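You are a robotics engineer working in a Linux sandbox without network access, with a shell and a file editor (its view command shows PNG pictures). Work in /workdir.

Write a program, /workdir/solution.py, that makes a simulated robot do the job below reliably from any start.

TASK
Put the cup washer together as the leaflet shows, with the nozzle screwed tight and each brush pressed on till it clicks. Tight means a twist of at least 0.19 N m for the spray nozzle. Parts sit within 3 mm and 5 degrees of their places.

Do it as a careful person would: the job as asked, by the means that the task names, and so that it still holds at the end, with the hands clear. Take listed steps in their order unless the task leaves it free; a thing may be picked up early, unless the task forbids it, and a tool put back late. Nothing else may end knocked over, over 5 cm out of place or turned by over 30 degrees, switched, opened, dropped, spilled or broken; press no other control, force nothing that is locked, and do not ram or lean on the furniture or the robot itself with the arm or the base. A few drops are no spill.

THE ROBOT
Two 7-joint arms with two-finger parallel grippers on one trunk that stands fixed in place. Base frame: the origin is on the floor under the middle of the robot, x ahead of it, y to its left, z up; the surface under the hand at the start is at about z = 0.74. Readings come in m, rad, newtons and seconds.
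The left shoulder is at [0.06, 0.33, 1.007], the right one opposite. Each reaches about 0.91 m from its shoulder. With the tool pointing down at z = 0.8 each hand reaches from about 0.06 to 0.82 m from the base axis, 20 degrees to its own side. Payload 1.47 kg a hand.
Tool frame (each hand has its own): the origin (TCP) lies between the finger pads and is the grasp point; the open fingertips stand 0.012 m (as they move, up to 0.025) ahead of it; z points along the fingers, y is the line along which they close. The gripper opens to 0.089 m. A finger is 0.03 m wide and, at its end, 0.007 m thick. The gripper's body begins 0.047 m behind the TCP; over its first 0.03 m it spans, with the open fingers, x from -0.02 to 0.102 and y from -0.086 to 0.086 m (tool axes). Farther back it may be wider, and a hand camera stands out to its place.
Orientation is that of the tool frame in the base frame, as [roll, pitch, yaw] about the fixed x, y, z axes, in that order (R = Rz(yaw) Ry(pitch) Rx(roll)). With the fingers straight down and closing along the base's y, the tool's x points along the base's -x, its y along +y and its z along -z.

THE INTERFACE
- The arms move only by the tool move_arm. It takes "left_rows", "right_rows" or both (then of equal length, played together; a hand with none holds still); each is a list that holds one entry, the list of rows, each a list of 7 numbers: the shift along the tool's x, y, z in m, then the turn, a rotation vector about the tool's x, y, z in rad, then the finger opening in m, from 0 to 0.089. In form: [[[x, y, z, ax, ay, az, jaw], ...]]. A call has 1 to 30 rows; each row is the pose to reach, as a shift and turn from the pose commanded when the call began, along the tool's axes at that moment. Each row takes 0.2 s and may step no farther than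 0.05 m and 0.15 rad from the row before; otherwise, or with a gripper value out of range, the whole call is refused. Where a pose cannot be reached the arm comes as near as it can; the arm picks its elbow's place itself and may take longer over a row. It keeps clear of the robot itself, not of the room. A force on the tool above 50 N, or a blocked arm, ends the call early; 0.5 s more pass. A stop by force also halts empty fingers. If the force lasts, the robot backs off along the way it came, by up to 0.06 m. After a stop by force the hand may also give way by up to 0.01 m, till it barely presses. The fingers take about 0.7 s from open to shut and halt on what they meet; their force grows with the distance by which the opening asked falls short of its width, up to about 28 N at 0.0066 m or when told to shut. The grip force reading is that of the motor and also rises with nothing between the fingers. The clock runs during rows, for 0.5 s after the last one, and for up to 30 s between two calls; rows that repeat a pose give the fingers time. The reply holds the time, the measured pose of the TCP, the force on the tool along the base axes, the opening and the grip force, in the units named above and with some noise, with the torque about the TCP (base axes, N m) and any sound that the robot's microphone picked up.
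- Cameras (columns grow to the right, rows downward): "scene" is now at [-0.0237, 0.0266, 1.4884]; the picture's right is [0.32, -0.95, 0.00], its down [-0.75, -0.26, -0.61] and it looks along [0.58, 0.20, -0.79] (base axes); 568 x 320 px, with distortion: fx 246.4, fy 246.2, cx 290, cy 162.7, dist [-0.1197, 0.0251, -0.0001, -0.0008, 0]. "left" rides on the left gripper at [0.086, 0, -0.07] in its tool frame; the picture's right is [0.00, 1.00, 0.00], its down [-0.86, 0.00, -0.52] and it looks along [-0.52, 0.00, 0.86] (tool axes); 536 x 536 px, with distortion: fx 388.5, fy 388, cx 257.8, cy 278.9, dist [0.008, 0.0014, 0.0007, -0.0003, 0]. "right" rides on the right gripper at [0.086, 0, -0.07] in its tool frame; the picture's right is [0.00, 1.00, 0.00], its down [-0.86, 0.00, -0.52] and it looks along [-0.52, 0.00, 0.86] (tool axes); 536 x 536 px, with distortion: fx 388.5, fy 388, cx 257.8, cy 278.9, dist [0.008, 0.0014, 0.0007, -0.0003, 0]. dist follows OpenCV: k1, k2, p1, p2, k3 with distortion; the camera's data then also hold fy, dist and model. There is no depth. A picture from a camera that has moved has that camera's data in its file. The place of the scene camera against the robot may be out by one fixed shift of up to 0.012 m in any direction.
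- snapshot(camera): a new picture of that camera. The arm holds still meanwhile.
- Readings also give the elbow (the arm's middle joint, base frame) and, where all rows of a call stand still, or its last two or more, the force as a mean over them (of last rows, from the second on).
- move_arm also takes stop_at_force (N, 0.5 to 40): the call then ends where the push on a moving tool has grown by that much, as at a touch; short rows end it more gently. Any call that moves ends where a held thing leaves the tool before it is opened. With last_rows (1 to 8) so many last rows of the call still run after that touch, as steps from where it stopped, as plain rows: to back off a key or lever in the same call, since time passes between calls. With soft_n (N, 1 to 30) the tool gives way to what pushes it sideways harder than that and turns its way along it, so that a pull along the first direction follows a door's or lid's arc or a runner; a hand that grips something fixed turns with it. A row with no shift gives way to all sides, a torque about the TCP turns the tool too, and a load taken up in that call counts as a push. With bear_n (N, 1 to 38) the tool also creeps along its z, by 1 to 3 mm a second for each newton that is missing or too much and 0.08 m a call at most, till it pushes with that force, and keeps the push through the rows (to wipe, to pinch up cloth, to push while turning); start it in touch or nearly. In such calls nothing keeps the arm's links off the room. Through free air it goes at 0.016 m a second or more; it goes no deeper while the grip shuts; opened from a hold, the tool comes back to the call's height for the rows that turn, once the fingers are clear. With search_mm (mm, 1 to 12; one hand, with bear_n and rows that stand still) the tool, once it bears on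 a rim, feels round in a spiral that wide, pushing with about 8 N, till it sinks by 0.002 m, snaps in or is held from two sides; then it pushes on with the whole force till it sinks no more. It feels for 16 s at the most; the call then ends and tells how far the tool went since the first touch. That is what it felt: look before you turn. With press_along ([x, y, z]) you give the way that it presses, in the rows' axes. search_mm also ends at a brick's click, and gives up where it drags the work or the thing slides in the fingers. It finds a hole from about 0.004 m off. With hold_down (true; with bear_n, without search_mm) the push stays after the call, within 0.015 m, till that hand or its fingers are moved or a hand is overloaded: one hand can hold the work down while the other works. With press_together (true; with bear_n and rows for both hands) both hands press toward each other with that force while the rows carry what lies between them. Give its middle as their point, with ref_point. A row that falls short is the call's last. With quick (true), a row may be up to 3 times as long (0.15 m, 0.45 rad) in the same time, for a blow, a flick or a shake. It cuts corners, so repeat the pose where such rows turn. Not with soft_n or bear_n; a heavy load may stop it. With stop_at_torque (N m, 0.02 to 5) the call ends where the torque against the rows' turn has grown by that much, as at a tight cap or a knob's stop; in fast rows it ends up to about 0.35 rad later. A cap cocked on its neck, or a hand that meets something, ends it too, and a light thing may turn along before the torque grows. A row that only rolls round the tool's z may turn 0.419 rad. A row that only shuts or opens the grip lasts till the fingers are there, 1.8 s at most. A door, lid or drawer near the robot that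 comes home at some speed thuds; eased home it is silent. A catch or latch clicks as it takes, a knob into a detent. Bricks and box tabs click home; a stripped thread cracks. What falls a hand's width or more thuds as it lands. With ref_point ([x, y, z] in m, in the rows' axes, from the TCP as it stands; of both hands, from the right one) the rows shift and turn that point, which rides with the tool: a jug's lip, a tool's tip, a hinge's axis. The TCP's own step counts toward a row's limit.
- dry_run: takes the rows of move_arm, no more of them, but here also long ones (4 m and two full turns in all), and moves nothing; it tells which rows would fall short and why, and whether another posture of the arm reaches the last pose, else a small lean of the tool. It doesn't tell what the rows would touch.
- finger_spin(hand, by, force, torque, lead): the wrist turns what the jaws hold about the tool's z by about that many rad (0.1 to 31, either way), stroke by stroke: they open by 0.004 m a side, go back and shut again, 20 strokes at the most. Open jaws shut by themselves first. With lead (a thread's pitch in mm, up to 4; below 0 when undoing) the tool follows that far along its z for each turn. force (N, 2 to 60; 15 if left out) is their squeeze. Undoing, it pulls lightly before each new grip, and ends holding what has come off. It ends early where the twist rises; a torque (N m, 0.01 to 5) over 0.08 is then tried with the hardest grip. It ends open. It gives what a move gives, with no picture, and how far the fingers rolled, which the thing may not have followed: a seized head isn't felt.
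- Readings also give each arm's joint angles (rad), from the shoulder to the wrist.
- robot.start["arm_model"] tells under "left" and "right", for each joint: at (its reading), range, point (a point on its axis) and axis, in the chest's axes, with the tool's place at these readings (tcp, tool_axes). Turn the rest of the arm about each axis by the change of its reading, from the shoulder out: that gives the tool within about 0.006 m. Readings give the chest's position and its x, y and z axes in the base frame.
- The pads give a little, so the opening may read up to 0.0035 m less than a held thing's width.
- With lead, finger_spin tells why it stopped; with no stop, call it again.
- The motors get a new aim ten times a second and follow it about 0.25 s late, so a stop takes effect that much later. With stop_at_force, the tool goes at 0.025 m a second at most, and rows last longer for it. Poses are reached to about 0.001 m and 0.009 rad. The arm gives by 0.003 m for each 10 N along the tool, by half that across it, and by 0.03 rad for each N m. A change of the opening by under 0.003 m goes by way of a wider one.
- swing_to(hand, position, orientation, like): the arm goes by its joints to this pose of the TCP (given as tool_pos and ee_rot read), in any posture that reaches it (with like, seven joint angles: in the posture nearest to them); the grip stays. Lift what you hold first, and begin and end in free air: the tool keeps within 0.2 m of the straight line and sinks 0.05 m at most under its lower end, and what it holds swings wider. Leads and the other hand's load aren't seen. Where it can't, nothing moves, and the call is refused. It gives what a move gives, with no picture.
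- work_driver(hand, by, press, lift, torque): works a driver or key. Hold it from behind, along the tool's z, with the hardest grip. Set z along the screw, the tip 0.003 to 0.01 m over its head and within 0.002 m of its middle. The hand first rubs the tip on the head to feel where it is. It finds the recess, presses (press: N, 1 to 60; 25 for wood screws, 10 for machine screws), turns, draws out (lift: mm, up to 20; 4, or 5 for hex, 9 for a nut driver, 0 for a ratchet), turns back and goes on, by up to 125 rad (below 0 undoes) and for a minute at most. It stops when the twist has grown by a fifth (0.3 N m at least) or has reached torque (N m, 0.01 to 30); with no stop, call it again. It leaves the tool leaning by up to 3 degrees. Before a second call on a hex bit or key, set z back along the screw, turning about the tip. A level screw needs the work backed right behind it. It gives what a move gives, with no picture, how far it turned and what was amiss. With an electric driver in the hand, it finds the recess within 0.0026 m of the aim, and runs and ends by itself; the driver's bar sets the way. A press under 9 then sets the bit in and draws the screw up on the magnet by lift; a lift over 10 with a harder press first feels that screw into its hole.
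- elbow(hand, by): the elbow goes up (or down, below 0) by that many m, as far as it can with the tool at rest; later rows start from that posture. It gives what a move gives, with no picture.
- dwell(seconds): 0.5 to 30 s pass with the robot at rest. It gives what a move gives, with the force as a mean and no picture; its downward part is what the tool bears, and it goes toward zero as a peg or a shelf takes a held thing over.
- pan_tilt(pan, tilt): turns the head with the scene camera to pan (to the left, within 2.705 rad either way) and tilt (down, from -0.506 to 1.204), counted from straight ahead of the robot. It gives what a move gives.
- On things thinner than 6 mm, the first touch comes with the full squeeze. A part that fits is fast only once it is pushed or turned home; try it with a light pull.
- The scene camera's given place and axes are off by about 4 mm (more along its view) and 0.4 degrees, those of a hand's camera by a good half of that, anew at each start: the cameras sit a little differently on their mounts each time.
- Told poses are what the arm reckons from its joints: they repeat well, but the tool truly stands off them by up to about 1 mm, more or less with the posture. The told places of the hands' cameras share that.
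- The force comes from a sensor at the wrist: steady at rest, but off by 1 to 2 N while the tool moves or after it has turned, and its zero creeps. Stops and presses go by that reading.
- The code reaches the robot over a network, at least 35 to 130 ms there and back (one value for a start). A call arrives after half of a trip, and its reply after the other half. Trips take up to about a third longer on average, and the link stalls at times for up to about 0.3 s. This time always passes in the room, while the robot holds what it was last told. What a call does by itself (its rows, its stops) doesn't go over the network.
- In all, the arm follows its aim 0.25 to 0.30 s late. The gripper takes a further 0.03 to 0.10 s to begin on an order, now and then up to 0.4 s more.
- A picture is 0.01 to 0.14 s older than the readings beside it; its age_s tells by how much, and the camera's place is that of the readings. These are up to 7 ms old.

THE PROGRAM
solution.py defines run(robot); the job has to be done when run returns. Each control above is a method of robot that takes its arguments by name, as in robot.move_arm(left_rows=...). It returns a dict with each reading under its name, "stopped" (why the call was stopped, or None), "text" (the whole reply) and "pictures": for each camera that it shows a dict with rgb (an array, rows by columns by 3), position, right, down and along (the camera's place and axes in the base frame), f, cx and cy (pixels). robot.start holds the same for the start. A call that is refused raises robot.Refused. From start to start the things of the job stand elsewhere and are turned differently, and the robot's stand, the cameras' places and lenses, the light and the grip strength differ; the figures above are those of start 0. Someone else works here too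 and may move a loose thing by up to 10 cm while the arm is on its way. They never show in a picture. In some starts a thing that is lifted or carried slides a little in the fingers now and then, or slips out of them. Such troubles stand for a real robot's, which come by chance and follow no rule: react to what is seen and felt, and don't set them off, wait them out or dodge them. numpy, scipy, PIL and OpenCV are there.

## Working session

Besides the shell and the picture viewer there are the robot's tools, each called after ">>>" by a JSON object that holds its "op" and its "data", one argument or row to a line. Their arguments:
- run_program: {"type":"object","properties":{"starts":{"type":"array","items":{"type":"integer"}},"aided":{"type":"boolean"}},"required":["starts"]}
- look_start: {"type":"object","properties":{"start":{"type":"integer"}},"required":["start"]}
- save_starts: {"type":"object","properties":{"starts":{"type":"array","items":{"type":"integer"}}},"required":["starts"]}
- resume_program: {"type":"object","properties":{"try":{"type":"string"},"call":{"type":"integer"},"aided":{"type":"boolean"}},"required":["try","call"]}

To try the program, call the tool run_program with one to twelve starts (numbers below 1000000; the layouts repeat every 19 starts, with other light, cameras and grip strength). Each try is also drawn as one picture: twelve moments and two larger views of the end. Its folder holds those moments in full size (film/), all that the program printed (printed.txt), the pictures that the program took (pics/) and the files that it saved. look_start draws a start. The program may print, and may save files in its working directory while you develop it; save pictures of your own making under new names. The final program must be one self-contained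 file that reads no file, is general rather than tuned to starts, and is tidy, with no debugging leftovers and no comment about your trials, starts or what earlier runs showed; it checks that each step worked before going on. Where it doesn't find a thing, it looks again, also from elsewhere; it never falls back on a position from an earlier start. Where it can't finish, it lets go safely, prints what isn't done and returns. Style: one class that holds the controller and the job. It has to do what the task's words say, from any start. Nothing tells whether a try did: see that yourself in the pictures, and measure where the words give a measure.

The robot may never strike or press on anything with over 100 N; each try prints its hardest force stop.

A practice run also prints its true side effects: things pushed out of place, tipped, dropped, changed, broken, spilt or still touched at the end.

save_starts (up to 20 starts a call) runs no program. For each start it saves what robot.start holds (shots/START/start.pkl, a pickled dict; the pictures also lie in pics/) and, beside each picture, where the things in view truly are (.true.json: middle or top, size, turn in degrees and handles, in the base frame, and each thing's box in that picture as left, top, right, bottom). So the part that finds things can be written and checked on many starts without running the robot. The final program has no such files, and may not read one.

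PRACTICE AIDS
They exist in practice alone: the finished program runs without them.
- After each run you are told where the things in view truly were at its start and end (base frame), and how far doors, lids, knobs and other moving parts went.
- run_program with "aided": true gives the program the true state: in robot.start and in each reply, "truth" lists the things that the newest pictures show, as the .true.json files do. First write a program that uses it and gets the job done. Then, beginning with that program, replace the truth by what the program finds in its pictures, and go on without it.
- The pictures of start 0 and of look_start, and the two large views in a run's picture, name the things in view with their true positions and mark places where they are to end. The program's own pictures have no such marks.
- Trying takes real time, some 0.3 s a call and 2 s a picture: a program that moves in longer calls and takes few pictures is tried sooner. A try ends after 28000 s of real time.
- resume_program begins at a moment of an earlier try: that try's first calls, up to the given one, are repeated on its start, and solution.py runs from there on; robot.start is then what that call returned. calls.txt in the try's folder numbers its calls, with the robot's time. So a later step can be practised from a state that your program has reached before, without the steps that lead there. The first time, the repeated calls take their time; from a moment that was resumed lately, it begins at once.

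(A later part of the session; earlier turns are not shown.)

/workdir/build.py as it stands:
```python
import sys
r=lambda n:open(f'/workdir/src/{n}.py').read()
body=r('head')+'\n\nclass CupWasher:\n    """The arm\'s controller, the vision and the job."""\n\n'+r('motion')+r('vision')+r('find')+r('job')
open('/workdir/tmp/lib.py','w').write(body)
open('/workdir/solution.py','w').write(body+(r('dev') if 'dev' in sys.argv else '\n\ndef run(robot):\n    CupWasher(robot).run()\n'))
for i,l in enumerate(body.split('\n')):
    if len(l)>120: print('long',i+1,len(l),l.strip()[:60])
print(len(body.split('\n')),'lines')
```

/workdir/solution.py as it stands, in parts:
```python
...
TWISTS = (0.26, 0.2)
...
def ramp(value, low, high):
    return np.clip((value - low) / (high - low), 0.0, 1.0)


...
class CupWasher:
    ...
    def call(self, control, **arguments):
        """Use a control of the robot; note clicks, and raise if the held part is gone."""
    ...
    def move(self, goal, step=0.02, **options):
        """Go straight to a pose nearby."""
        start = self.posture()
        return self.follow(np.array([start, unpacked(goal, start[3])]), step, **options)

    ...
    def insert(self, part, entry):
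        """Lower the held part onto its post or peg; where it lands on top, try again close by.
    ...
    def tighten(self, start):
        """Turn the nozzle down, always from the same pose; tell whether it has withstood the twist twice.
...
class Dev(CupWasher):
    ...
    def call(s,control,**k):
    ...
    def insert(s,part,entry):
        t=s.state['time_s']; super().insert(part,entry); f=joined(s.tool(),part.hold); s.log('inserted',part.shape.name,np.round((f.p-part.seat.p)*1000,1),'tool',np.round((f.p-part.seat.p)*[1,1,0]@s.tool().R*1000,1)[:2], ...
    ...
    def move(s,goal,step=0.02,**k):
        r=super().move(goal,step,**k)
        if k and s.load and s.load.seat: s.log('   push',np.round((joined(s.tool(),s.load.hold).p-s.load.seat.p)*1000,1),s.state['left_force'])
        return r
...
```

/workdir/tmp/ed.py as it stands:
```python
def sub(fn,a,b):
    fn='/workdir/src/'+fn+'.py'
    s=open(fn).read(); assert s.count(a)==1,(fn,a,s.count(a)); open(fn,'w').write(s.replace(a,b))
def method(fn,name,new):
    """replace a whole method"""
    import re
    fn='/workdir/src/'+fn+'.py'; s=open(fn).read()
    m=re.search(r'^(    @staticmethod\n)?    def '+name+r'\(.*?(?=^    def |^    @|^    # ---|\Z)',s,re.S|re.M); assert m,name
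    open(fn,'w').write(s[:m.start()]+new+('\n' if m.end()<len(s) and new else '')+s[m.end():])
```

```bash
cd /workdir && grep -n "finger_spin" runs/032_start8/log.txt | cut -c1-420 | tail -18; echo; grep -n "finger_spin" runs/032_start121/log.txt | cut -c1-420 | tail -5; echo;  grep -n "finger_spin" runs/032_start113/log.txt | cut -c1-420 | tail -13
```

```text
224: 421.3   ! finger_spin ['fingers rolled: 2.007', 'strokes: 2'] [0.625  0.4024 0.8217] w 0.0375 tq 0.0
225: 434.2   ! finger_spin ['fingers rolled: 2.007', 'strokes: 2'] [0.625  0.4032 0.8218] w 0.0372 tq 0.0
226: 447.5   ! finger_spin ['fingers rolled: 2.007', 'strokes: 2'] [0.6249 0.403  0.8212] w 0.0375 tq 0.0
227: 460.4   ! finger_spin ['fingers rolled: 2.007', 'strokes: 2'] [0.6245 0.4028 0.8215] w 0.0381 tq 0.01
228: 473.4   ! finger_spin ['fingers rolled: 2.007', 'strokes: 2'] [0.6251 0.4034 0.8218] w 0.0387 tq 0.0
229: 495.9   ! finger_spin ['fingers rolled: 2.007', 'strokes: 3'] [0.6238 0.4024 0.8222] w 0.0369 tq 0.0
230: 518.1   ! finger_spin ['fingers rolled: 2.007', 'strokes: 3'] [0.6251 0.4029 0.8218] w 0.0369 tq 0.01
231: 540.3   ! finger_spin ['fingers rolled: 2.007', 'strokes: 3'] [0.6249 0.403  0.8224] w 0.0369 tq 0.01
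232: 562.6   ! finger_spin ['fingers rolled: 2.007', 'strokes: 3'] [0.6246 0.4025 0.8212] w 0.0369 tq 0.01
233: 584.5   ! finger_spin ['fingers rolled: 2.007', 'strokes: 3'] [0.6249 0.4027 0.8213] w 0.0375 tq 0.01
234: 607.2   ! finger_spin ['fingers rolled: 2.007', 'strokes: 3'] [0.625  0.403  0.8218] w 0.0369 tq 0.01
235: 629.7   ! finger_spin ['fingers rolled: 2.007', 'strokes: 3'] [0.6247 0.4025 0.8215] w 0.0381 tq 0.01
236: 647.2   ! finger_spin ['fingers rolled: 0.175', 'strokes: 2', 'stopped: the twist at the wrist rose to the torque asked for'] [0.6246 0.4029 0.8218] w 0.0375 tq 0.02
237: 666.4   ! finger_spin ['fingers rolled: 2.007', 'strokes: 3'] [0.6245 0.4029 0.822 ] w 0.0381 tq 0.01
238: 688.4   ! finger_spin ['fingers rolled: 2.007', 'strokes: 3'] [0.6246 0.403  0.8218] w 0.0375 tq 0.01
239: 710.1   ! finger_spin ['fingers rolled: 2.007', 'strokes: 3'] [0.6247 0.4028 0.8224] w 0.0375 tq 0.01
240: 731.9   ! finger_spin ['fingers rolled: 2.007', 'strokes: 3'] [0.6249 0.4024 0.8214] w 0.0375 tq 0.01
241: 749.3   ! finger_spin ['fingers rolled: 0.175', 'strokes: 2', 'stopped: the twist at the wrist rose to the torque asked for'] [0.6233 0.4038 0.8227] w 0.0375 tq 0.01

182: 298.9   ! finger_spin ['fingers rolled: 2.007', 'strokes: 2'] [0.6246 0.3527 0.8224] w 0.038 tq 0.03
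183: 311.9   ! finger_spin ['fingers rolled: 2.007', 'strokes: 2'] [0.6246 0.3525 0.8214] w 0.038 tq 0.03
184: 325.0   ! finger_spin ['fingers rolled: 2.007', 'strokes: 2'] [0.6254 0.353  0.8212] w 0.038 tq 0.02
185: 345.2   ! finger_spin ['fingers rolled: 1.361', 'strokes: 3', 'stopped: the twist at the wrist rose to the torque asked for'] [0.6249 0.3527 0.8212] w 0.0376 tq 0.02
186: 362.1   ! finger_spin ['fingers rolled: 0.017', 'strokes: 2', 'stopped: the twist at the wrist rose to the torque asked for'] [0.6248 0.3529 0.8221] w 0.0364 tq -0.01

173: 327.5   ! finger_spin ['fingers rolled: 2.007', 'strokes: 2'] [0.5248 0.3526 0.8219] w 0.038 tq 0.01
174: 340.3   ! finger_spin ['fingers rolled: 2.007', 'strokes: 2'] [0.5249 0.3525 0.8214] w 0.038 tq 0.01
175: 361.5   ! finger_spin ['fingers rolled: 2.007', 'strokes: 3'] [0.5246 0.3528 0.8212] w 0.0376 tq 0.01
176: 383.0   ! finger_spin ['fingers rolled: 2.007', 'strokes: 3'] [0.5251 0.3526 0.8219] w 0.038 tq 0.01
177: 404.1   ! finger_spin ['fingers rolled: 2.007', 'strokes: 3'] [0.5243 0.3522 0.8218] w 0.038 tq 0.01
178: 426.9   ! finger_spin ['fingers rolled: 2.007', 'strokes: 3'] [0.5246 0.3523 0.8222] w 0.038 tq 0.01
179: 448.4   ! finger_spin ['fingers rolled: 2.007', 'strokes: 3'] [0.5252 0.3526 0.8227] w 0.038 tq 0.01
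180: 470.1   ! finger_spin ['fingers rolled: 2.007', 'strokes: 3'] [0.5245 0.3523 0.8217] w 0.038 tq 0.01
181: 483.6   ! finger_spin ['fingers rolled: 2.007', 'strokes: 2'] [0.5257 0.3531 0.8216] w 0.038 tq 0.01
182: 501.4   ! finger_spin ['fingers rolled: 0.297', 'strokes: 2', 'stopped: the twist at the wrist rose to the torque asked for'] [0.5249 0.3526 0.8222] w 0.0384 tq -0.01
183: 521.6   ! finger_spin ['fingers rolled: 2.007', 'strokes: 3'] [0.5254 0.3527 0.822 ] w 0.0384 tq 0.01
184: 543.3   ! finger_spin ['fingers rolled: 2.007', 'strokes: 3'] [0.5241 0.3521 0.8218] w 0.038 tq 0.01
185: 560.6   ! finger_spin ['fingers rolled: 0.367', 'strokes: 2', 'stopped: the twist at the wrist rose to the torque asked for'] [0.5248 0.3524 0.822 ] w 0.0388 tq -0.01
```

```bash
cd /workdir && cat tmp/t46.py; python tmp/t46.py; grep -h "done=True star" runs/032_*/log.txt | cut -c1-200; grep -h "^ *[0-9.]* plate" runs/032_*/log.txt | cut -c1-100
```

```text
import glob,json,re,numpy as np
for r in sorted(glob.glob('/workdir/runs/032_*')):
    try: L=open(r+'/log.txt').read()
    except: continue
    ys=[]
    for pat in ('*star_inspect','*nozzle_screw_on'):
        fs=sorted(glob.glob(r+'/d'+pat+'.json'))
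        t=[t for t in json.load(open(fs[-1]))['truth'] if 'star' in t['name']] if fs else []
        ys.append((t[0]['yaw']%60-30) if t else None)
    sp=re.findall(r"strokes: (\d)",L); g=re.findall(r"took .* g ([\d.]+)",L)
    ins=re.findall(r"inserted star \[(.*?)\] tool \[(.*?)\]",L)
    print(r[-12:],ys,'spins',len(sp),''.join(sp),'grip',g[:1],'pecks',L.count('peck'),ins[-1:] )
032_start113 [1.0, -1.0] spins 23 22222222222233333322332 grip ['21.8'] pecks 0 [('-0.  -0.   0.2', '-0. -0.')]
032_start115 [0.0, 0.0] spins 14 22222222222232 grip ['27.8'] pecks 0 [(' 0.9 -0.   0.9', '0.9 0.3')]
032_start119 [0.0, 0.0] spins 14 22222222222232 grip ['27.7'] pecks 0 [('-0.3  0.3  0.3', '-0.3 -0.3')]
032_start120 [0.0, 0.0] spins 15 222222222222332 grip ['24.6'] pecks 0 [('-0.   0.6 -0. ', ' 0.6 -0.1')]
032_start121 [0.0, 0.0] spins 14 22222222222232 grip ['27.9'] pecks 0 [(' 0.1 -0.5 -1.2', '-0.5 -0.1')]
032_start122 [0.0, 0.0] spins 14 22222222222232 grip ['27.3'] pecks 0 [(' 0.5 -0.5 -1.1', '-0.7 -0. ')]
032_start123 [0.0, -1.0] spins 14 22222222222242 grip ['28.6'] pecks 0 [(' 0.3 -0.2  0.1', '-0.3  0.2')]
032_start124 [0.0, -1.0] spins 14 22222222222233 grip ['27.7'] pecks 0 [(' 0.2 -0.6  0.7', '-0.6 -0.3')]
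/032_start16 [0.0, -1.0] spins 20 22222222222222333332 grip ['21.9'] pecks 0 [('0.7 0.3 0.2', '-0.2  0.7')]
s/032_start8 [0.0, -3.0] spins 26 22222222222223333333233332 grip ['19.9'] pecks 0 [(' 0.3 -0.1 -0.3', '-0.3  0.2')]
 109.0 inspect 0.0000 done=True star [0.5252 0.353  0.7764] yaw 30.5 tilt 2.8 q 0.80 s -1.00 ('err', array([ 0.5, -0.7,  0.4]), 91.0, 0)
 155.0 inspect 0.0000 done=True star [0.5249 0.3537 0.7777] yaw 30.5 tilt 2.4 q 0.90 s -1.00 ('err', array([-0.2, -0. ,  1.7]), 91.0, 0)
 146.4 inspect 0.0000 done=True star [0.5258 0.303  0.7765] yaw 30.6 tilt 1.0 q 0.83 s -1.00 ('err', array([-0.1,  0.2,  0.5]), 30.0, 0)
 104.7 inspect 0.0000 done=True star [0.5745 0.304  0.7764] yaw 30.5 tilt 0.7 q 0.76 s -1.00 ('err', array([-0.5,  0. ,  0.4]), -30.0, 0)
 115.7 inspect 0.0000 done=True star [0.625  0.4023 0.7759] yaw 30.3 tilt 2.4 q 0.82 s -1.00 ('err', array([-0.2, -0.4, -0.1]), -30.0, 0)
 141.0 inspect 0.0000 done=True star [0.6249 0.351  0.7761] yaw 30.2 tilt 0.6 q 0.84 s -1.00 ('err', array([-0.1, -1.9,  0.1]), 30.0, 0)
 107.2 inspect 0.0000 done=True star [0.6255 0.4029 0.7763] yaw 30.0 tilt 0.6 q 0.88 s -1.00 ('err', array([ 0.4, -0.1,  0.3]), -90.0, 0)
 108.2 inspect 0.0000 done=True star [0.5747 0.3529 0.7762] yaw 29.5 tilt 2.0 q 0.83 s -1.00 ('err', array([-0.2, -0.9,  0.1]), -90.0, 0)
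 111.4 inspect 0.0000 done=True star [0.624  0.3032 0.7766] yaw 29.8 tilt 0.6 q 0.89 s -1.00 ('err', array([-1.1, -0.8,  0.6]), -30.0, 0)
 107.9 inspect 0.0000 done=True star [0.6757 0.4534 0.7763] yaw 30.3 tilt 0.3 q 0.85 s -1.00 ('err', array([ 0.7, -0.6,  0.3]), 90.0, 0)
 107.9 inspect 0.0000 done=True star [0.6258 0.4039 0.7763] yaw 30.4 tilt 0.4 q 0.87 s -1.00 ('err', array([ 0.7, -0.1,  0.3]), -90.0, 0)
 267.6 inspect 0.0000 done=True star [0.6247 0.4042 0.7775] yaw 29.8 tilt 1.1 q 0.88 s -1.00 ('err', array([-0.3,  0.4,  1.5]), -90.0, 0)
  53.7 plate [0.525  0.3535 0.74  ] -89.96 q0.98 mount [-0.2 -0.1  0.2 -0.6  1.9 -7.7] wall 0.201 le
  51.1 plate [0.5252 0.3031 0.74  ] -90.04 q0.98 mount [-1.3  1.  -2.8 -0.2  2.4  0.8] wall 0.202 le
  47.5 plate [0.5746 0.3034 0.74  ] -90.06 q0.97 mount [-1.8 -1.  -1.4 -1.1  3.2 -2. ] wall 0.200 le
  50.4 plate [0.6249 0.4027 0.74  ] -90.02 q0.97 mount [-1.8 -1.   2.1  1.3 -2.2 -1. ] wall 0.198 le
  49.8 plate [0.6248 0.3517 0.74  ] -90.05 q0.97 mount [-3.  -0.8  1.3  0.3 -2.3 -3. ] wall 0.199 le
  49.3 plate [0.6251 0.403  0.74  ] -90.02 q0.95 mount [ 3.9  0.3 -3.5  1.3  3.3 -1.7] wall 0.196 le
  51.4 plate [0.5745 0.3529 0.74  ] -90.05 q0.98 mount [-0.7  2.9 -1.1  0.5  3.9 -1.7] wall 0.203 le
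  50.3 plate [0.6239 0.3031 0.74  ] -90.09 q0.98 mount [ 1.3 -0.6 -2.  -0.4  1.4 -3.5] wall 0.201 le
  49.9 plate [0.675  0.4532 0.74  ] -90.00 q0.98 mount [-3.9  0.6 -0.7 -1.5  4.7 -4.3] wall 0.201 le
  49.6 plate [0.6249 0.4041 0.74  ] -89.92 q0.98 mount [ 1.   0.4 -2.2  1.8 -1.9 -2.8] wall 0.200 le
```

```bash
cd /workdir && python - <<'EOF'
import sys; sys.path.insert(0,'tmp')
from ed import *
method('job','tighten','''    def tighten(self, start):
        """Turn the nozzle down, always from the same pose; tell whether it has withstood the twist.

        It has to do so twice. Weak fingers slide on the knurl, so well after the length of the thread
        the twist asked for sinks to the least, and once is enough.
        """
        withstood = 0
        for late in ramp(np.arange(30), 14, 19):
            self.move(start, 0.01)
            self.move(start)
            twist = float(np.interp(late, [0, 1], TWISTS))
            stop = self.call("finger_spin", hand="left", by=2.0, force=15, torque=twist, lead=1.5)["stopped"]
            if stop and "rose to the torque" not in stop:
                return False
            withstood += bool(stop)
            if withstood > (late < 0.5):
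                return True
        return False
''')
EOF
python build.py && python -m pyflakes solution.py; python -c "import ast;ast.parse(open('solution.py').read())"; grep -n -i -E "open\(|print\(|trial|start [0-9]|debug|truth" solution.py
```

```text
1374 lines
1348:                print(f"Setback: {setback}.")
1366:            print("The cup washer is put together.")
1368:            print(f"Gave up: {setback}. Not done: {'; '.join(step[0] for step in steps)}.")
1373:            print(f"The hand stays where it is: {setback}.")
python3.13: No module named pyflakes
```

>>> {"op": "run_program", "data": {
  "starts": [1000,1001,1002,1003,1004,1005,1006,1007,1008,1009,1010,1011],
  "aided": false
}}

```text
start 1000: the program ran to its end; ended at 452 s after 185 calls; force stops 0; side effects: none; picture: runs/033_start1000/film.png
truly, at the start (base frame, m): round strainer middle [0.387, 0.377, 0.748], turned 65.0 degrees; rinser star middle [0.455, 0.213, 0.748], turned -25.0 degrees; spray nozzle middle [0.367, 0.173, 0.751], turned -92.0 degrees; short brush middle [0.426, 0.076, 0.818], turned 76.0 degrees; tall brush middle [0.597, 0.034, 0.836], turned 76.0 degrees; short brush middle [0.511, 0.055, 0.818], turned 76.0 degrees; brush rest middle [0.511, 0.055, 0.755], turned -104.0 degrees; red line plug middle [0.6, -0.183, 0.748], turned -18.0 degrees
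truly, at the end (base frame, m): round strainer middle [0.575, 0.354, 0.768], turned 64.0 degrees; rinser star middle [0.575, 0.354, 0.784], turned -30.0 degrees; spray nozzle middle [0.575, 0.353, 0.803], turned -97.0 degrees; short brush middle [0.575, 0.149, 0.819], turned -10.0 degrees; tall brush middle [0.575, 0.207, 0.836], turned 80.0 degrees; short brush middle [0.575, 0.265, 0.819], turned 170.0 degrees; cup washer leaflet middle [0.79, 0.282, 0.873], turned -99.0 degrees; brush rest middle [0.511, 0.055, 0.755], turned -104.0 degrees
The cup washer is put together.

start 1001: the program ran to its end; ended at 446 s after 180 calls; force stops 0; side effects: none; picture: runs/033_start1001/film.png
truly, at the start (base frame, m): round strainer middle [0.456, 0.526, 0.748], turned 45.0 degrees; rinser star middle [0.467, 0.299, 0.748], turned -57.0 degrees; spray nozzle middle [0.543, 0.203, 0.751], turned -99.0 degrees; short brush middle [0.41, 0.078, 0.818], turned 79.0 degrees; tall brush middle [0.583, 0.045, 0.836], turned 79.0 degrees; short brush middle [0.497, 0.061, 0.818], turned 79.0 degrees; brush rest middle [0.497, 0.061, 0.755], turned -101.0 degrees; red line plug middle [0.65, -0.133, 0.748], turned -18.0 degrees; blue line plug middle [0.704, -0.133, 0.748], turned -18.0 degrees
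truly, at the end (base frame, m): round strainer middle [0.625, 0.403, 0.768], turned 46.0 degrees; rinser star middle [0.624, 0.403, 0.784], turned -31.0 degrees; spray nozzle middle [0.625, 0.403, 0.803], turned -22.0 degrees; short brush middle [0.625, 0.199, 0.819], turned -10.0 degrees; tall brush middle [0.625, 0.257, 0.836], turned 80.0 degrees; short brush middle [0.625, 0.315, 0.819], turned 169.0 degrees; cup washer leaflet middle [0.87, 0.263, 0.873], turned -103.0 degrees; brush rest middle [0.497, 0.061, 0.755], turned -101.0 degrees
The cup washer is put together.

start 1002: the program ran to its end; ended at 438 s after 182 calls; force stops 0; side effects: none; picture: runs/033_start1002/film.png
truly, at the start (base frame, m): round strainer middle [0.481, 0.41, 0.748], turned -113.0 degrees; rinser star middle [0.45, 0.209, 0.748], turned 59.0 degrees; spray nozzle middle [0.571, 0.19, 0.751], turned -155.0 degrees; short brush middle [0.55, 0.007, 0.818], turned 76.0 degrees; tall brush middle [0.721, -0.035, 0.836], turned 76.0 degrees; short brush middle [0.635, -0.014, 0.818], turned 76.0 degrees
truly, at the end (base frame, m): round strainer middle [0.675, 0.354, 0.768], turned -114.0 degrees; rinser star middle [0.675, 0.353, 0.784], turned 29.0 degrees; spray nozzle middle [0.675, 0.353, 0.803], turned -105.0 degrees; short brush middle [0.675, 0.149, 0.819], turned -10.0 degrees; tall brush middle [0.675, 0.207, 0.836], turned 80.0 degrees; short brush middle [0.675, 0.265, 0.819], turned 172.0 degrees
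The cup washer is put together.

start 1003: the program ran to its end; ended at 658 s after 276 calls; force stops 0; side effects: none; picture: runs/033_start1003/film.png
truly, at the start (base frame, m): round strainer middle [0.462, 0.385, 0.748], turned 111.0 degrees; rinser star middle [0.5, 0.209, 0.748], turned 30.0 degrees; spray nozzle middle [0.398, 0.156, 0.751], turned -165.0 degrees; short brush middle [0.475, 0.015, 0.818], turned 63.0 degrees; tall brush middle [0.632, -0.066, 0.836], turned 63.0 degrees; short brush middle [0.553, -0.026, 0.818], turned 63.0 degrees; brush rest middle [0.553, -0.026, 0.755], turned -117.0 degrees
truly, at the end (base frame, m): round strainer middle [0.625, 0.303, 0.768], turned 111.0 degrees; rinser star middle [0.625, 0.303, 0.784], turned 29.0 degrees; spray nozzle middle [0.625, 0.303, 0.803], turned 25.0 degrees; short brush middle [0.625, 0.099, 0.819], turned -35.0 degrees; tall brush middle [0.625, 0.157, 0.836], turned 55.0 degrees; short brush middle [0.625, 0.215, 0.819], turned 150.0 degrees; brush rest middle [0.553, -0.026, 0.755], turned -117.0 degrees; cup washer leaflet middle [0.878, 0.187, 0.873], turned -97.0 degrees
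Setback: the nozzle slipped out of the fingers.
Setback: the nozzle slipped out of the fingers.
The cup washer is put together.

start 1004: the program ran to its end; ended at 452 s after 179 calls; force stops 0; side effects: none; picture: runs/033_start1004/film.png
truly, at the start (base frame, m): round strainer middle [0.531, 0.532, 0.748], turned 2.0 degrees; rinser star middle [0.506, 0.331, 0.748], turned 76.0 degrees; spray nozzle middle [0.451, 0.492, 0.751], turned 88.0 degrees; short brush middle [0.579, 0.056, 0.818], turned 102.0 degrees; tall brush middle [0.751, 0.094, 0.836], turned 102.0 degrees; short brush middle [0.665, 0.075, 0.818], turned 102.0 degrees; brush rest middle [0.665, 0.075, 0.755], turned -78.0 degrees; red line plug middle [0.7, -0.083, 0.748], turned -18.0 degrees; blue line plug middle [0.754, -0.083, 0.748], turned -18.0 degrees
truly, at the end (base frame, m): round strainer middle [0.675, 0.454, 0.768], turned 3.0 degrees; rinser star middle [0.675, 0.453, 0.784], turned 90.0 degrees; spray nozzle middle [0.675, 0.453, 0.803], turned 37.0 degrees; short brush middle [0.675, 0.249, 0.819], turned 9.0 degrees; tall brush middle [0.675, 0.307, 0.836], turned 100.0 degrees; short brush middle [0.675, 0.365, 0.819], turned -171.0 degrees; cup washer leaflet middle [0.877, 0.392, 0.873], turned -96.0 degrees
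The cup washer is put together.

start 1005: the program ran to its end; ended at 435 s after 181 calls; force stops 0; side effects: none; picture: runs/033_start1005/film.png
truly, at the start (base frame, m): round strainer middle [0.45, 0.415, 0.748], turned 16.0 degrees; rinser star middle [0.492, 0.281, 0.748], turned 126.0 degrees; spray nozzle middle [0.401, 0.166, 0.751], turned 48.0 degrees; short brush middle [0.439, 0.043, 0.818], turned 83.0 degrees; tall brush middle [0.614, 0.023, 0.836], turned 83.0 degrees; short brush middle [0.526, 0.033, 0.818], turned 83.0 degrees; brush rest middle [0.526, 0.033, 0.755], turned -97.0 degrees; red line plug middle [0.65, -0.183, 0.748], turned -18.0 degrees
truly, at the end (base frame, m): round strainer middle [0.625, 0.354, 0.768], turned 16.0 degrees; rinser star middle [0.624, 0.354, 0.784], turned 150.0 degrees; spray nozzle middle [0.625, 0.353, 0.803], turned 16.0 degrees; short brush middle [0.625, 0.149, 0.819], turned -10.0 degrees; tall brush middle [0.625, 0.207, 0.836], turned 80.0 degrees; short brush middle [0.625, 0.265, 0.819], turned 169.0 degrees; cup washer leaflet middle [0.834, 0.267, 0.873], turned -87.0 degrees; brush rest middle [0.526, 0.033, 0.755], turned -97.0 degrees
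The cup washer is put together.

start 1006: the program ran to its end; ended at 447 s after 187 calls; force stops 0; side effects: none; picture: runs/033_start1006/film.png
truly, at the start (base frame, m): round strainer middle [0.379, 0.456, 0.748], turned -76.0 degrees; rinser star middle [0.344, 0.285, 0.748], turned 131.0 degrees; spray nozzle middle [0.333, 0.164, 0.751], turned 151.0 degrees; short brush middle [0.375, 0.048, 0.818], turned 64.0 degrees; tall brush middle [0.533, -0.03, 0.836], turned 64.0 degrees; short brush middle [0.454, 0.009, 0.818], turned 64.0 degrees; brush rest middle [0.454, 0.009, 0.755], turned -116.0 degrees; cup washer leaflet middle [0.766, 0.275, 0.873], turned -79.0 degrees; red line plug middle [0.55, -0.183, 0.748], turned -18.0 degrees; blue line plug middle [0.604, -0.183, 0.748], turned -18.0 degrees
truly, at the end (base frame, m): round strainer middle [0.525, 0.353, 0.768], turned -76.0 degrees; rinser star middle [0.525, 0.353, 0.784], turned 90.0 degrees; spray nozzle middle [0.525, 0.353, 0.803], turned 138.0 degrees; short brush middle [0.525, 0.149, 0.819], turned -30.0 degrees; tall brush middle [0.525, 0.207, 0.836], turned 54.0 degrees; short brush middle [0.525, 0.265, 0.819], turned 150.0 degrees; cup washer leaflet middle [0.766, 0.275, 0.873], turned -79.0 degrees; brush rest middle [0.454, 0.009, 0.755], turned -116.0 degrees
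The cup washer is put together.

start 1007: the program ran to its end; ended at 438 s after 180 calls; force stops 0; side effects: none; picture: runs/033_start1007/film.png
truly, at the start (base frame, m): round strainer middle [0.466, 0.49, 0.748], turned -27.0 degrees; rinser star middle [0.43, 0.28, 0.748], turned -62.0 degrees; spray nozzle middle [0.404, 0.024, 0.751], turned -69.0 degrees; short brush middle [0.385, 0.128, 0.818], turned 81.0 degrees; tall brush middle [0.559, 0.101, 0.836], turned 81.0 degrees; short brush middle [0.472, 0.115, 0.818], turned 81.0 degrees; brush rest middle [0.472, 0.115, 0.755], turned -99.0 degrees; red line plug middle [0.6, -0.133, 0.748], turned -18.0 degrees; blue line plug middle [0.654, -0.133, 0.748], turned -18.0 degrees; yellow line plug middle [0.708, -0.133, 0.748], turned -18.0 degrees; cup washer leaflet middle [0.814, 0.305, 0.873], turned -107.0 degrees
truly, at the end (base frame, m): round strainer middle [0.575, 0.403, 0.768], turned -26.0 degrees; rinser star middle [0.575, 0.404, 0.784], turned -90.0 degrees; spray nozzle middle [0.575, 0.403, 0.803], turned 28.0 degrees; short brush middle [0.575, 0.199, 0.819], turned -10.0 degrees; tall brush middle [0.575, 0.257, 0.836], turned 80.0 degrees; short brush middle [0.575, 0.315, 0.819], turned 170.0 degrees; brush rest middle [0.472, 0.115, 0.755], turned -99.0 degrees; cup washer leaflet middle [0.814, 0.305, 0.873], turned -107.0 degrees
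The cup washer is put together.

start 1008: the program ran to its end; ended at 530 s after 195 calls; force stops 0; side effects: none; picture: runs/033_start1008/film.png
truly, at the start (base frame, m): round strainer middle [0.32, 0.387, 0.748], turned -104.0 degrees; rinser star middle [0.362, 0.165, 0.748], turned 48.0 degrees; spray nozzle middle [0.434, 0.387, 0.751], turned 95.0 degrees; short brush middle [0.433, 0.014, 0.818], turned 57.0 degrees; tall brush middle [0.581, -0.081, 0.836], turned 57.0 degrees; short brush middle [0.507, -0.033, 0.818], turned 57.0 degrees; brush rest middle [0.507, -0.033, 0.755], turned -123.0 degrees; red line plug middle [0.55, -0.233, 0.748], turned -18.0 degrees; blue line plug middle [0.604, -0.233, 0.748], turned -18.0 degrees; yellow line plug middle [0.658, -0.233, 0.748], turned -18.0 degrees; cup washer leaflet middle [0.801, 0.247, 0.873], turned -90.0 degrees; white line plug middle [0.712, -0.233, 0.748], turned -18.0 degrees
truly, at the end (base frame, m): round strainer middle [0.525, 0.304, 0.768], turned -104.0 degrees; rinser star middle [0.525, 0.304, 0.784], turned 28.0 degrees; spray nozzle middle [0.525, 0.303, 0.803], turned 49.0 degrees; short brush middle [0.525, 0.099, 0.819], turned -31.0 degrees; tall brush middle [0.525, 0.157, 0.836], turned 60.0 degrees; short brush middle [0.525, 0.215, 0.819], turned 150.0 degrees; red line plug middle [0.55, -0.233, 0.748], turned -18.0 degrees; brush rest middle [0.507, -0.033, 0.755], turned -123.0 degrees
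The cup washer is put together.

start 1009: the program ran to its end; ended at 452 s after 194 calls; force stops 0; side effects: none; picture: runs/033_start1009/film.png
truly, at the start (base frame, m): round strainer middle [0.401, 0.47, 0.748], turned 135.0 degrees; rinser star middle [0.385, 0.245, 0.748], turned 115.0 degrees; spray nozzle middle [0.526, -0.019, 0.751], turned 153.0 degrees; short brush middle [0.436, 0.124, 0.818], turned 78.0 degrees; tall brush middle [0.608, 0.086, 0.836], turned 78.0 degrees; short brush middle [0.522, 0.105, 0.818], turned 78.0 degrees; brush rest middle [0.522, 0.105, 0.755], turned -102.0 degrees; red line plug middle [0.6, -0.133, 0.748], turned -18.0 degrees; blue line plug middle [0.654, -0.133, 0.748], turned -18.0 degrees; yellow line plug middle [0.708, -0.133, 0.748], turned -18.0 degrees
truly, at the end (base frame, m): round strainer middle [0.575, 0.404, 0.768], turned 135.0 degrees; rinser star middle [0.575, 0.404, 0.784], turned 90.0 degrees; spray nozzle middle [0.575, 0.403, 0.803], turned -150.0 degrees; short brush middle [0.575, 0.199, 0.819], turned -10.0 degrees; tall brush middle [0.575, 0.257, 0.836], turned 80.0 degrees; short brush middle [0.575, 0.315, 0.819], turned 170.0 degrees; brush rest middle [0.522, 0.105, 0.755], turned -102.0 degrees
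The cup washer is put together.

start 1010: the program ran to its end; ended at 442 s after 181 calls; force stops 0; side effects: none; picture: runs/033_start1010/film.png
truly, at the start (base frame, m): round strainer middle [0.535, 0.443, 0.748], turned 99.0 degrees; rinser star middle [0.516, 0.294, 0.748], turned -66.0 degrees; spray nozzle middle [0.439, 0.46, 0.751], turned 133.0 degrees; short brush middle [0.583, 0.025, 0.818], turned 69.0 degrees; tall brush middle [0.747, -0.039, 0.836], turned 69.0 degrees; short brush middle [0.665, -0.007, 0.818], turned 69.0 degrees; brush rest middle [0.665, -0.007, 0.755], turned -111.0 degrees; red line plug middle [0.7, -0.183, 0.748], turned -18.0 degrees
truly, at the end (base frame, m): round strainer middle [0.674, 0.353, 0.768], turned 109.0 degrees; rinser star middle [0.675, 0.354, 0.784], turned -90.0 degrees; spray nozzle middle [0.675, 0.353, 0.803], turned 59.0 degrees; short brush middle [0.675, 0.149, 0.819], turned -20.0 degrees; tall brush middle [0.675, 0.207, 0.836], turned 81.0 degrees; short brush middle [0.675, 0.265, 0.819], turned 160.0 degrees; cup washer leaflet middle [0.919, 0.295, 0.873], turned -90.0 degrees
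The cup washer is put together.

start 1011: the program ran to its end; ended at 447 s after 186 calls; force stops 0; side effects: none; picture: runs/033_start1011/film.png
truly, at the start (base frame, m): round strainer middle [0.519, 0.304, 0.748], turned -73.0 degrees; rinser star middle [0.494, 0.147, 0.748], turned 5.0 degrees; spray nozzle middle [0.578, 0.116, 0.751], turned 20.0 degrees; short brush middle [0.477, -0.063, 0.818], turned 101.0 degrees; tall brush middle [0.649, -0.029, 0.836], turned 101.0 degrees; short brush middle [0.563, -0.046, 0.818], turned 101.0 degrees; brush rest middle [0.563, -0.046, 0.755], turned -79.0 degrees; red line plug middle [0.7, -0.233, 0.748], turned -18.0 degrees; blue line plug middle [0.754, -0.233, 0.748], turned -18.0 degrees
truly, at the end (base frame, m): round strainer middle [0.675, 0.304, 0.768], turned -78.0 degrees; rinser star middle [0.675, 0.303, 0.784], turned 30.0 degrees; spray nozzle middle [0.675, 0.303, 0.803], turned 86.0 degrees; short brush middle [0.675, 0.099, 0.819], turned 10.0 degrees; tall brush middle [0.675, 0.157, 0.836], turned 100.0 degrees; short brush middle [0.675, 0.215, 0.819], turned -171.0 degrees; cup washer leaflet middle [0.86, 0.211, 0.873], turned -94.0 degrees; brush rest middle [0.563, -0.046, 0.755], turned -79.0 degrees
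The cup washer is put together.
```

View /workdir/runs/033_start1003/film.png

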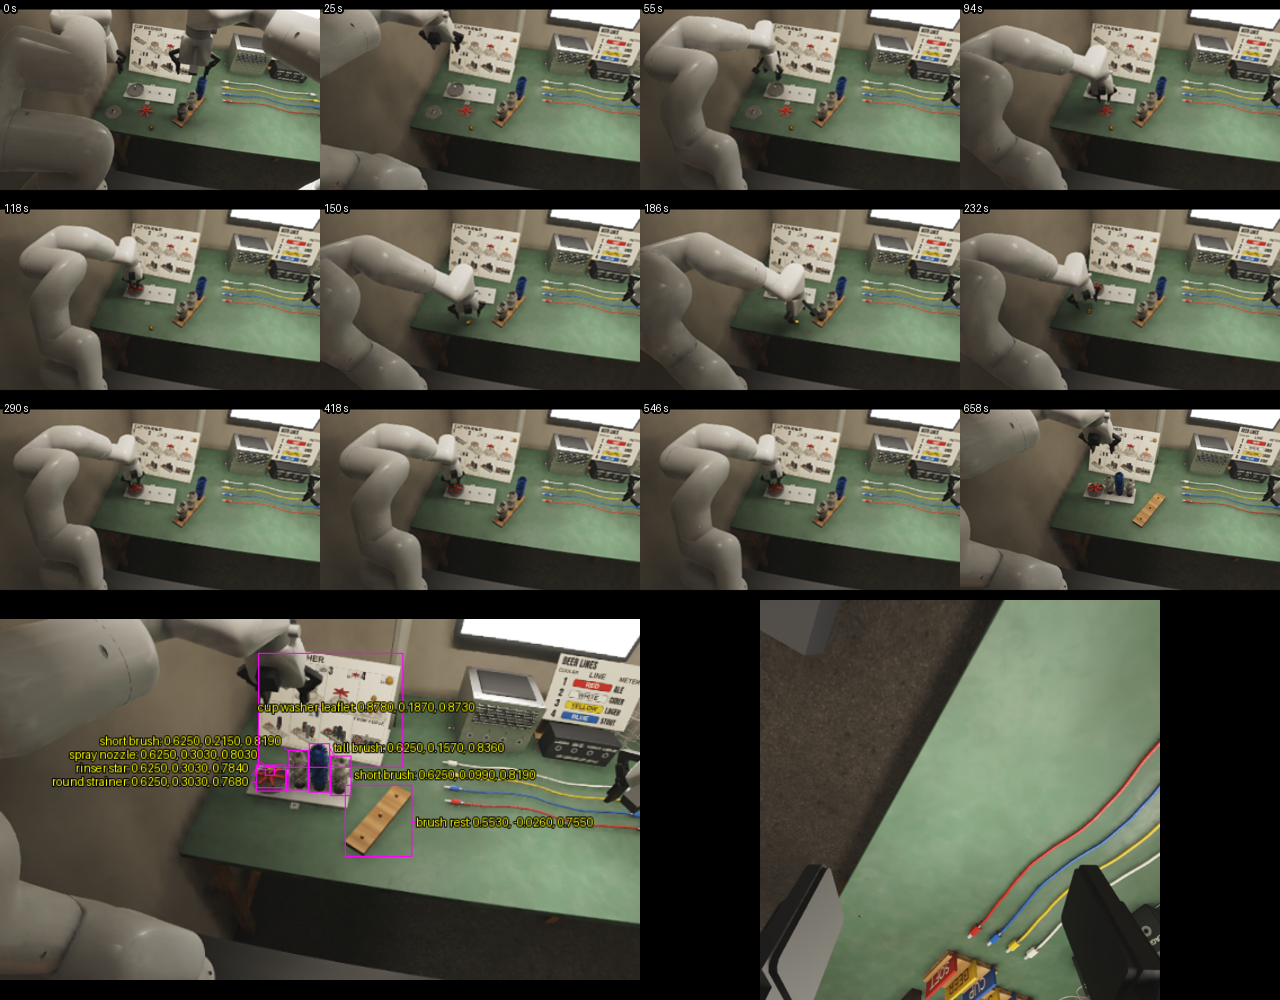

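```bash
cd /workdir && cp solution.py tmp/solution_033.py && ls runs/033_start1003 runs/033_start1003/film && grep -n "finger_spin" runs/033_start1008/calls.txt | cut -c1-260 | tail -9; tail -30 runs/033_start1008/calls.txt | cut -c1-200
```

```text
runs/033_start1003:
calls.txt
film
film.png
pics
printed.txt
solution.py

runs/033_start1003/film:
00_0s.png
01_25s.png
02_55s.png
03_94s.png
04_118s.png
05_150s.png
06_186s.png
07_232s.png
08_290s.png
09_418s.png
10_546s.png
11_658s.png
118:118 266.9 s finger_spin
121:121 279.7 s finger_spin
124:124 292.5 s finger_spin
127:127 305.6 s finger_spin
130:130 328.2 s finger_spin
133:133 351.5 s finger_spin
136:136 374.2 s finger_spin
139:139 397.2 s finger_spin
142:142 415.7 s finger_spin
166 463.8 s snapshot
167 465.0 s move_arm
168 468.9 s move_arm
169 470.7 s move_arm
170 473.7 s move_arm
171 479.3 s move_arm
172 480.3 s move_arm
173 481.4 s move_arm
174 486.0 s move_arm
175 487.9 s move_arm
176 489.3 s move_arm
177 491.1 s move_arm
178 492.2 s move_arm
179 495.2 s move_arm
180 495.3 s snapshot
181 499.4 s move_arm
182 499.4 s snapshot
183 500.6 s move_arm
184 504.5 s move_arm
185 506.3 s move_arm
186 509.3 s move_arm
187 513.3 s move_arm
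188 514.4 s move_arm
189 515.4 s move_arm
190 520.2 s move_arm
191 522.1 s move_arm
192 524.0 s move_arm
193 525.8 s move_arm
194 529.8 s move_arm
195 529.9 s snapshot
```

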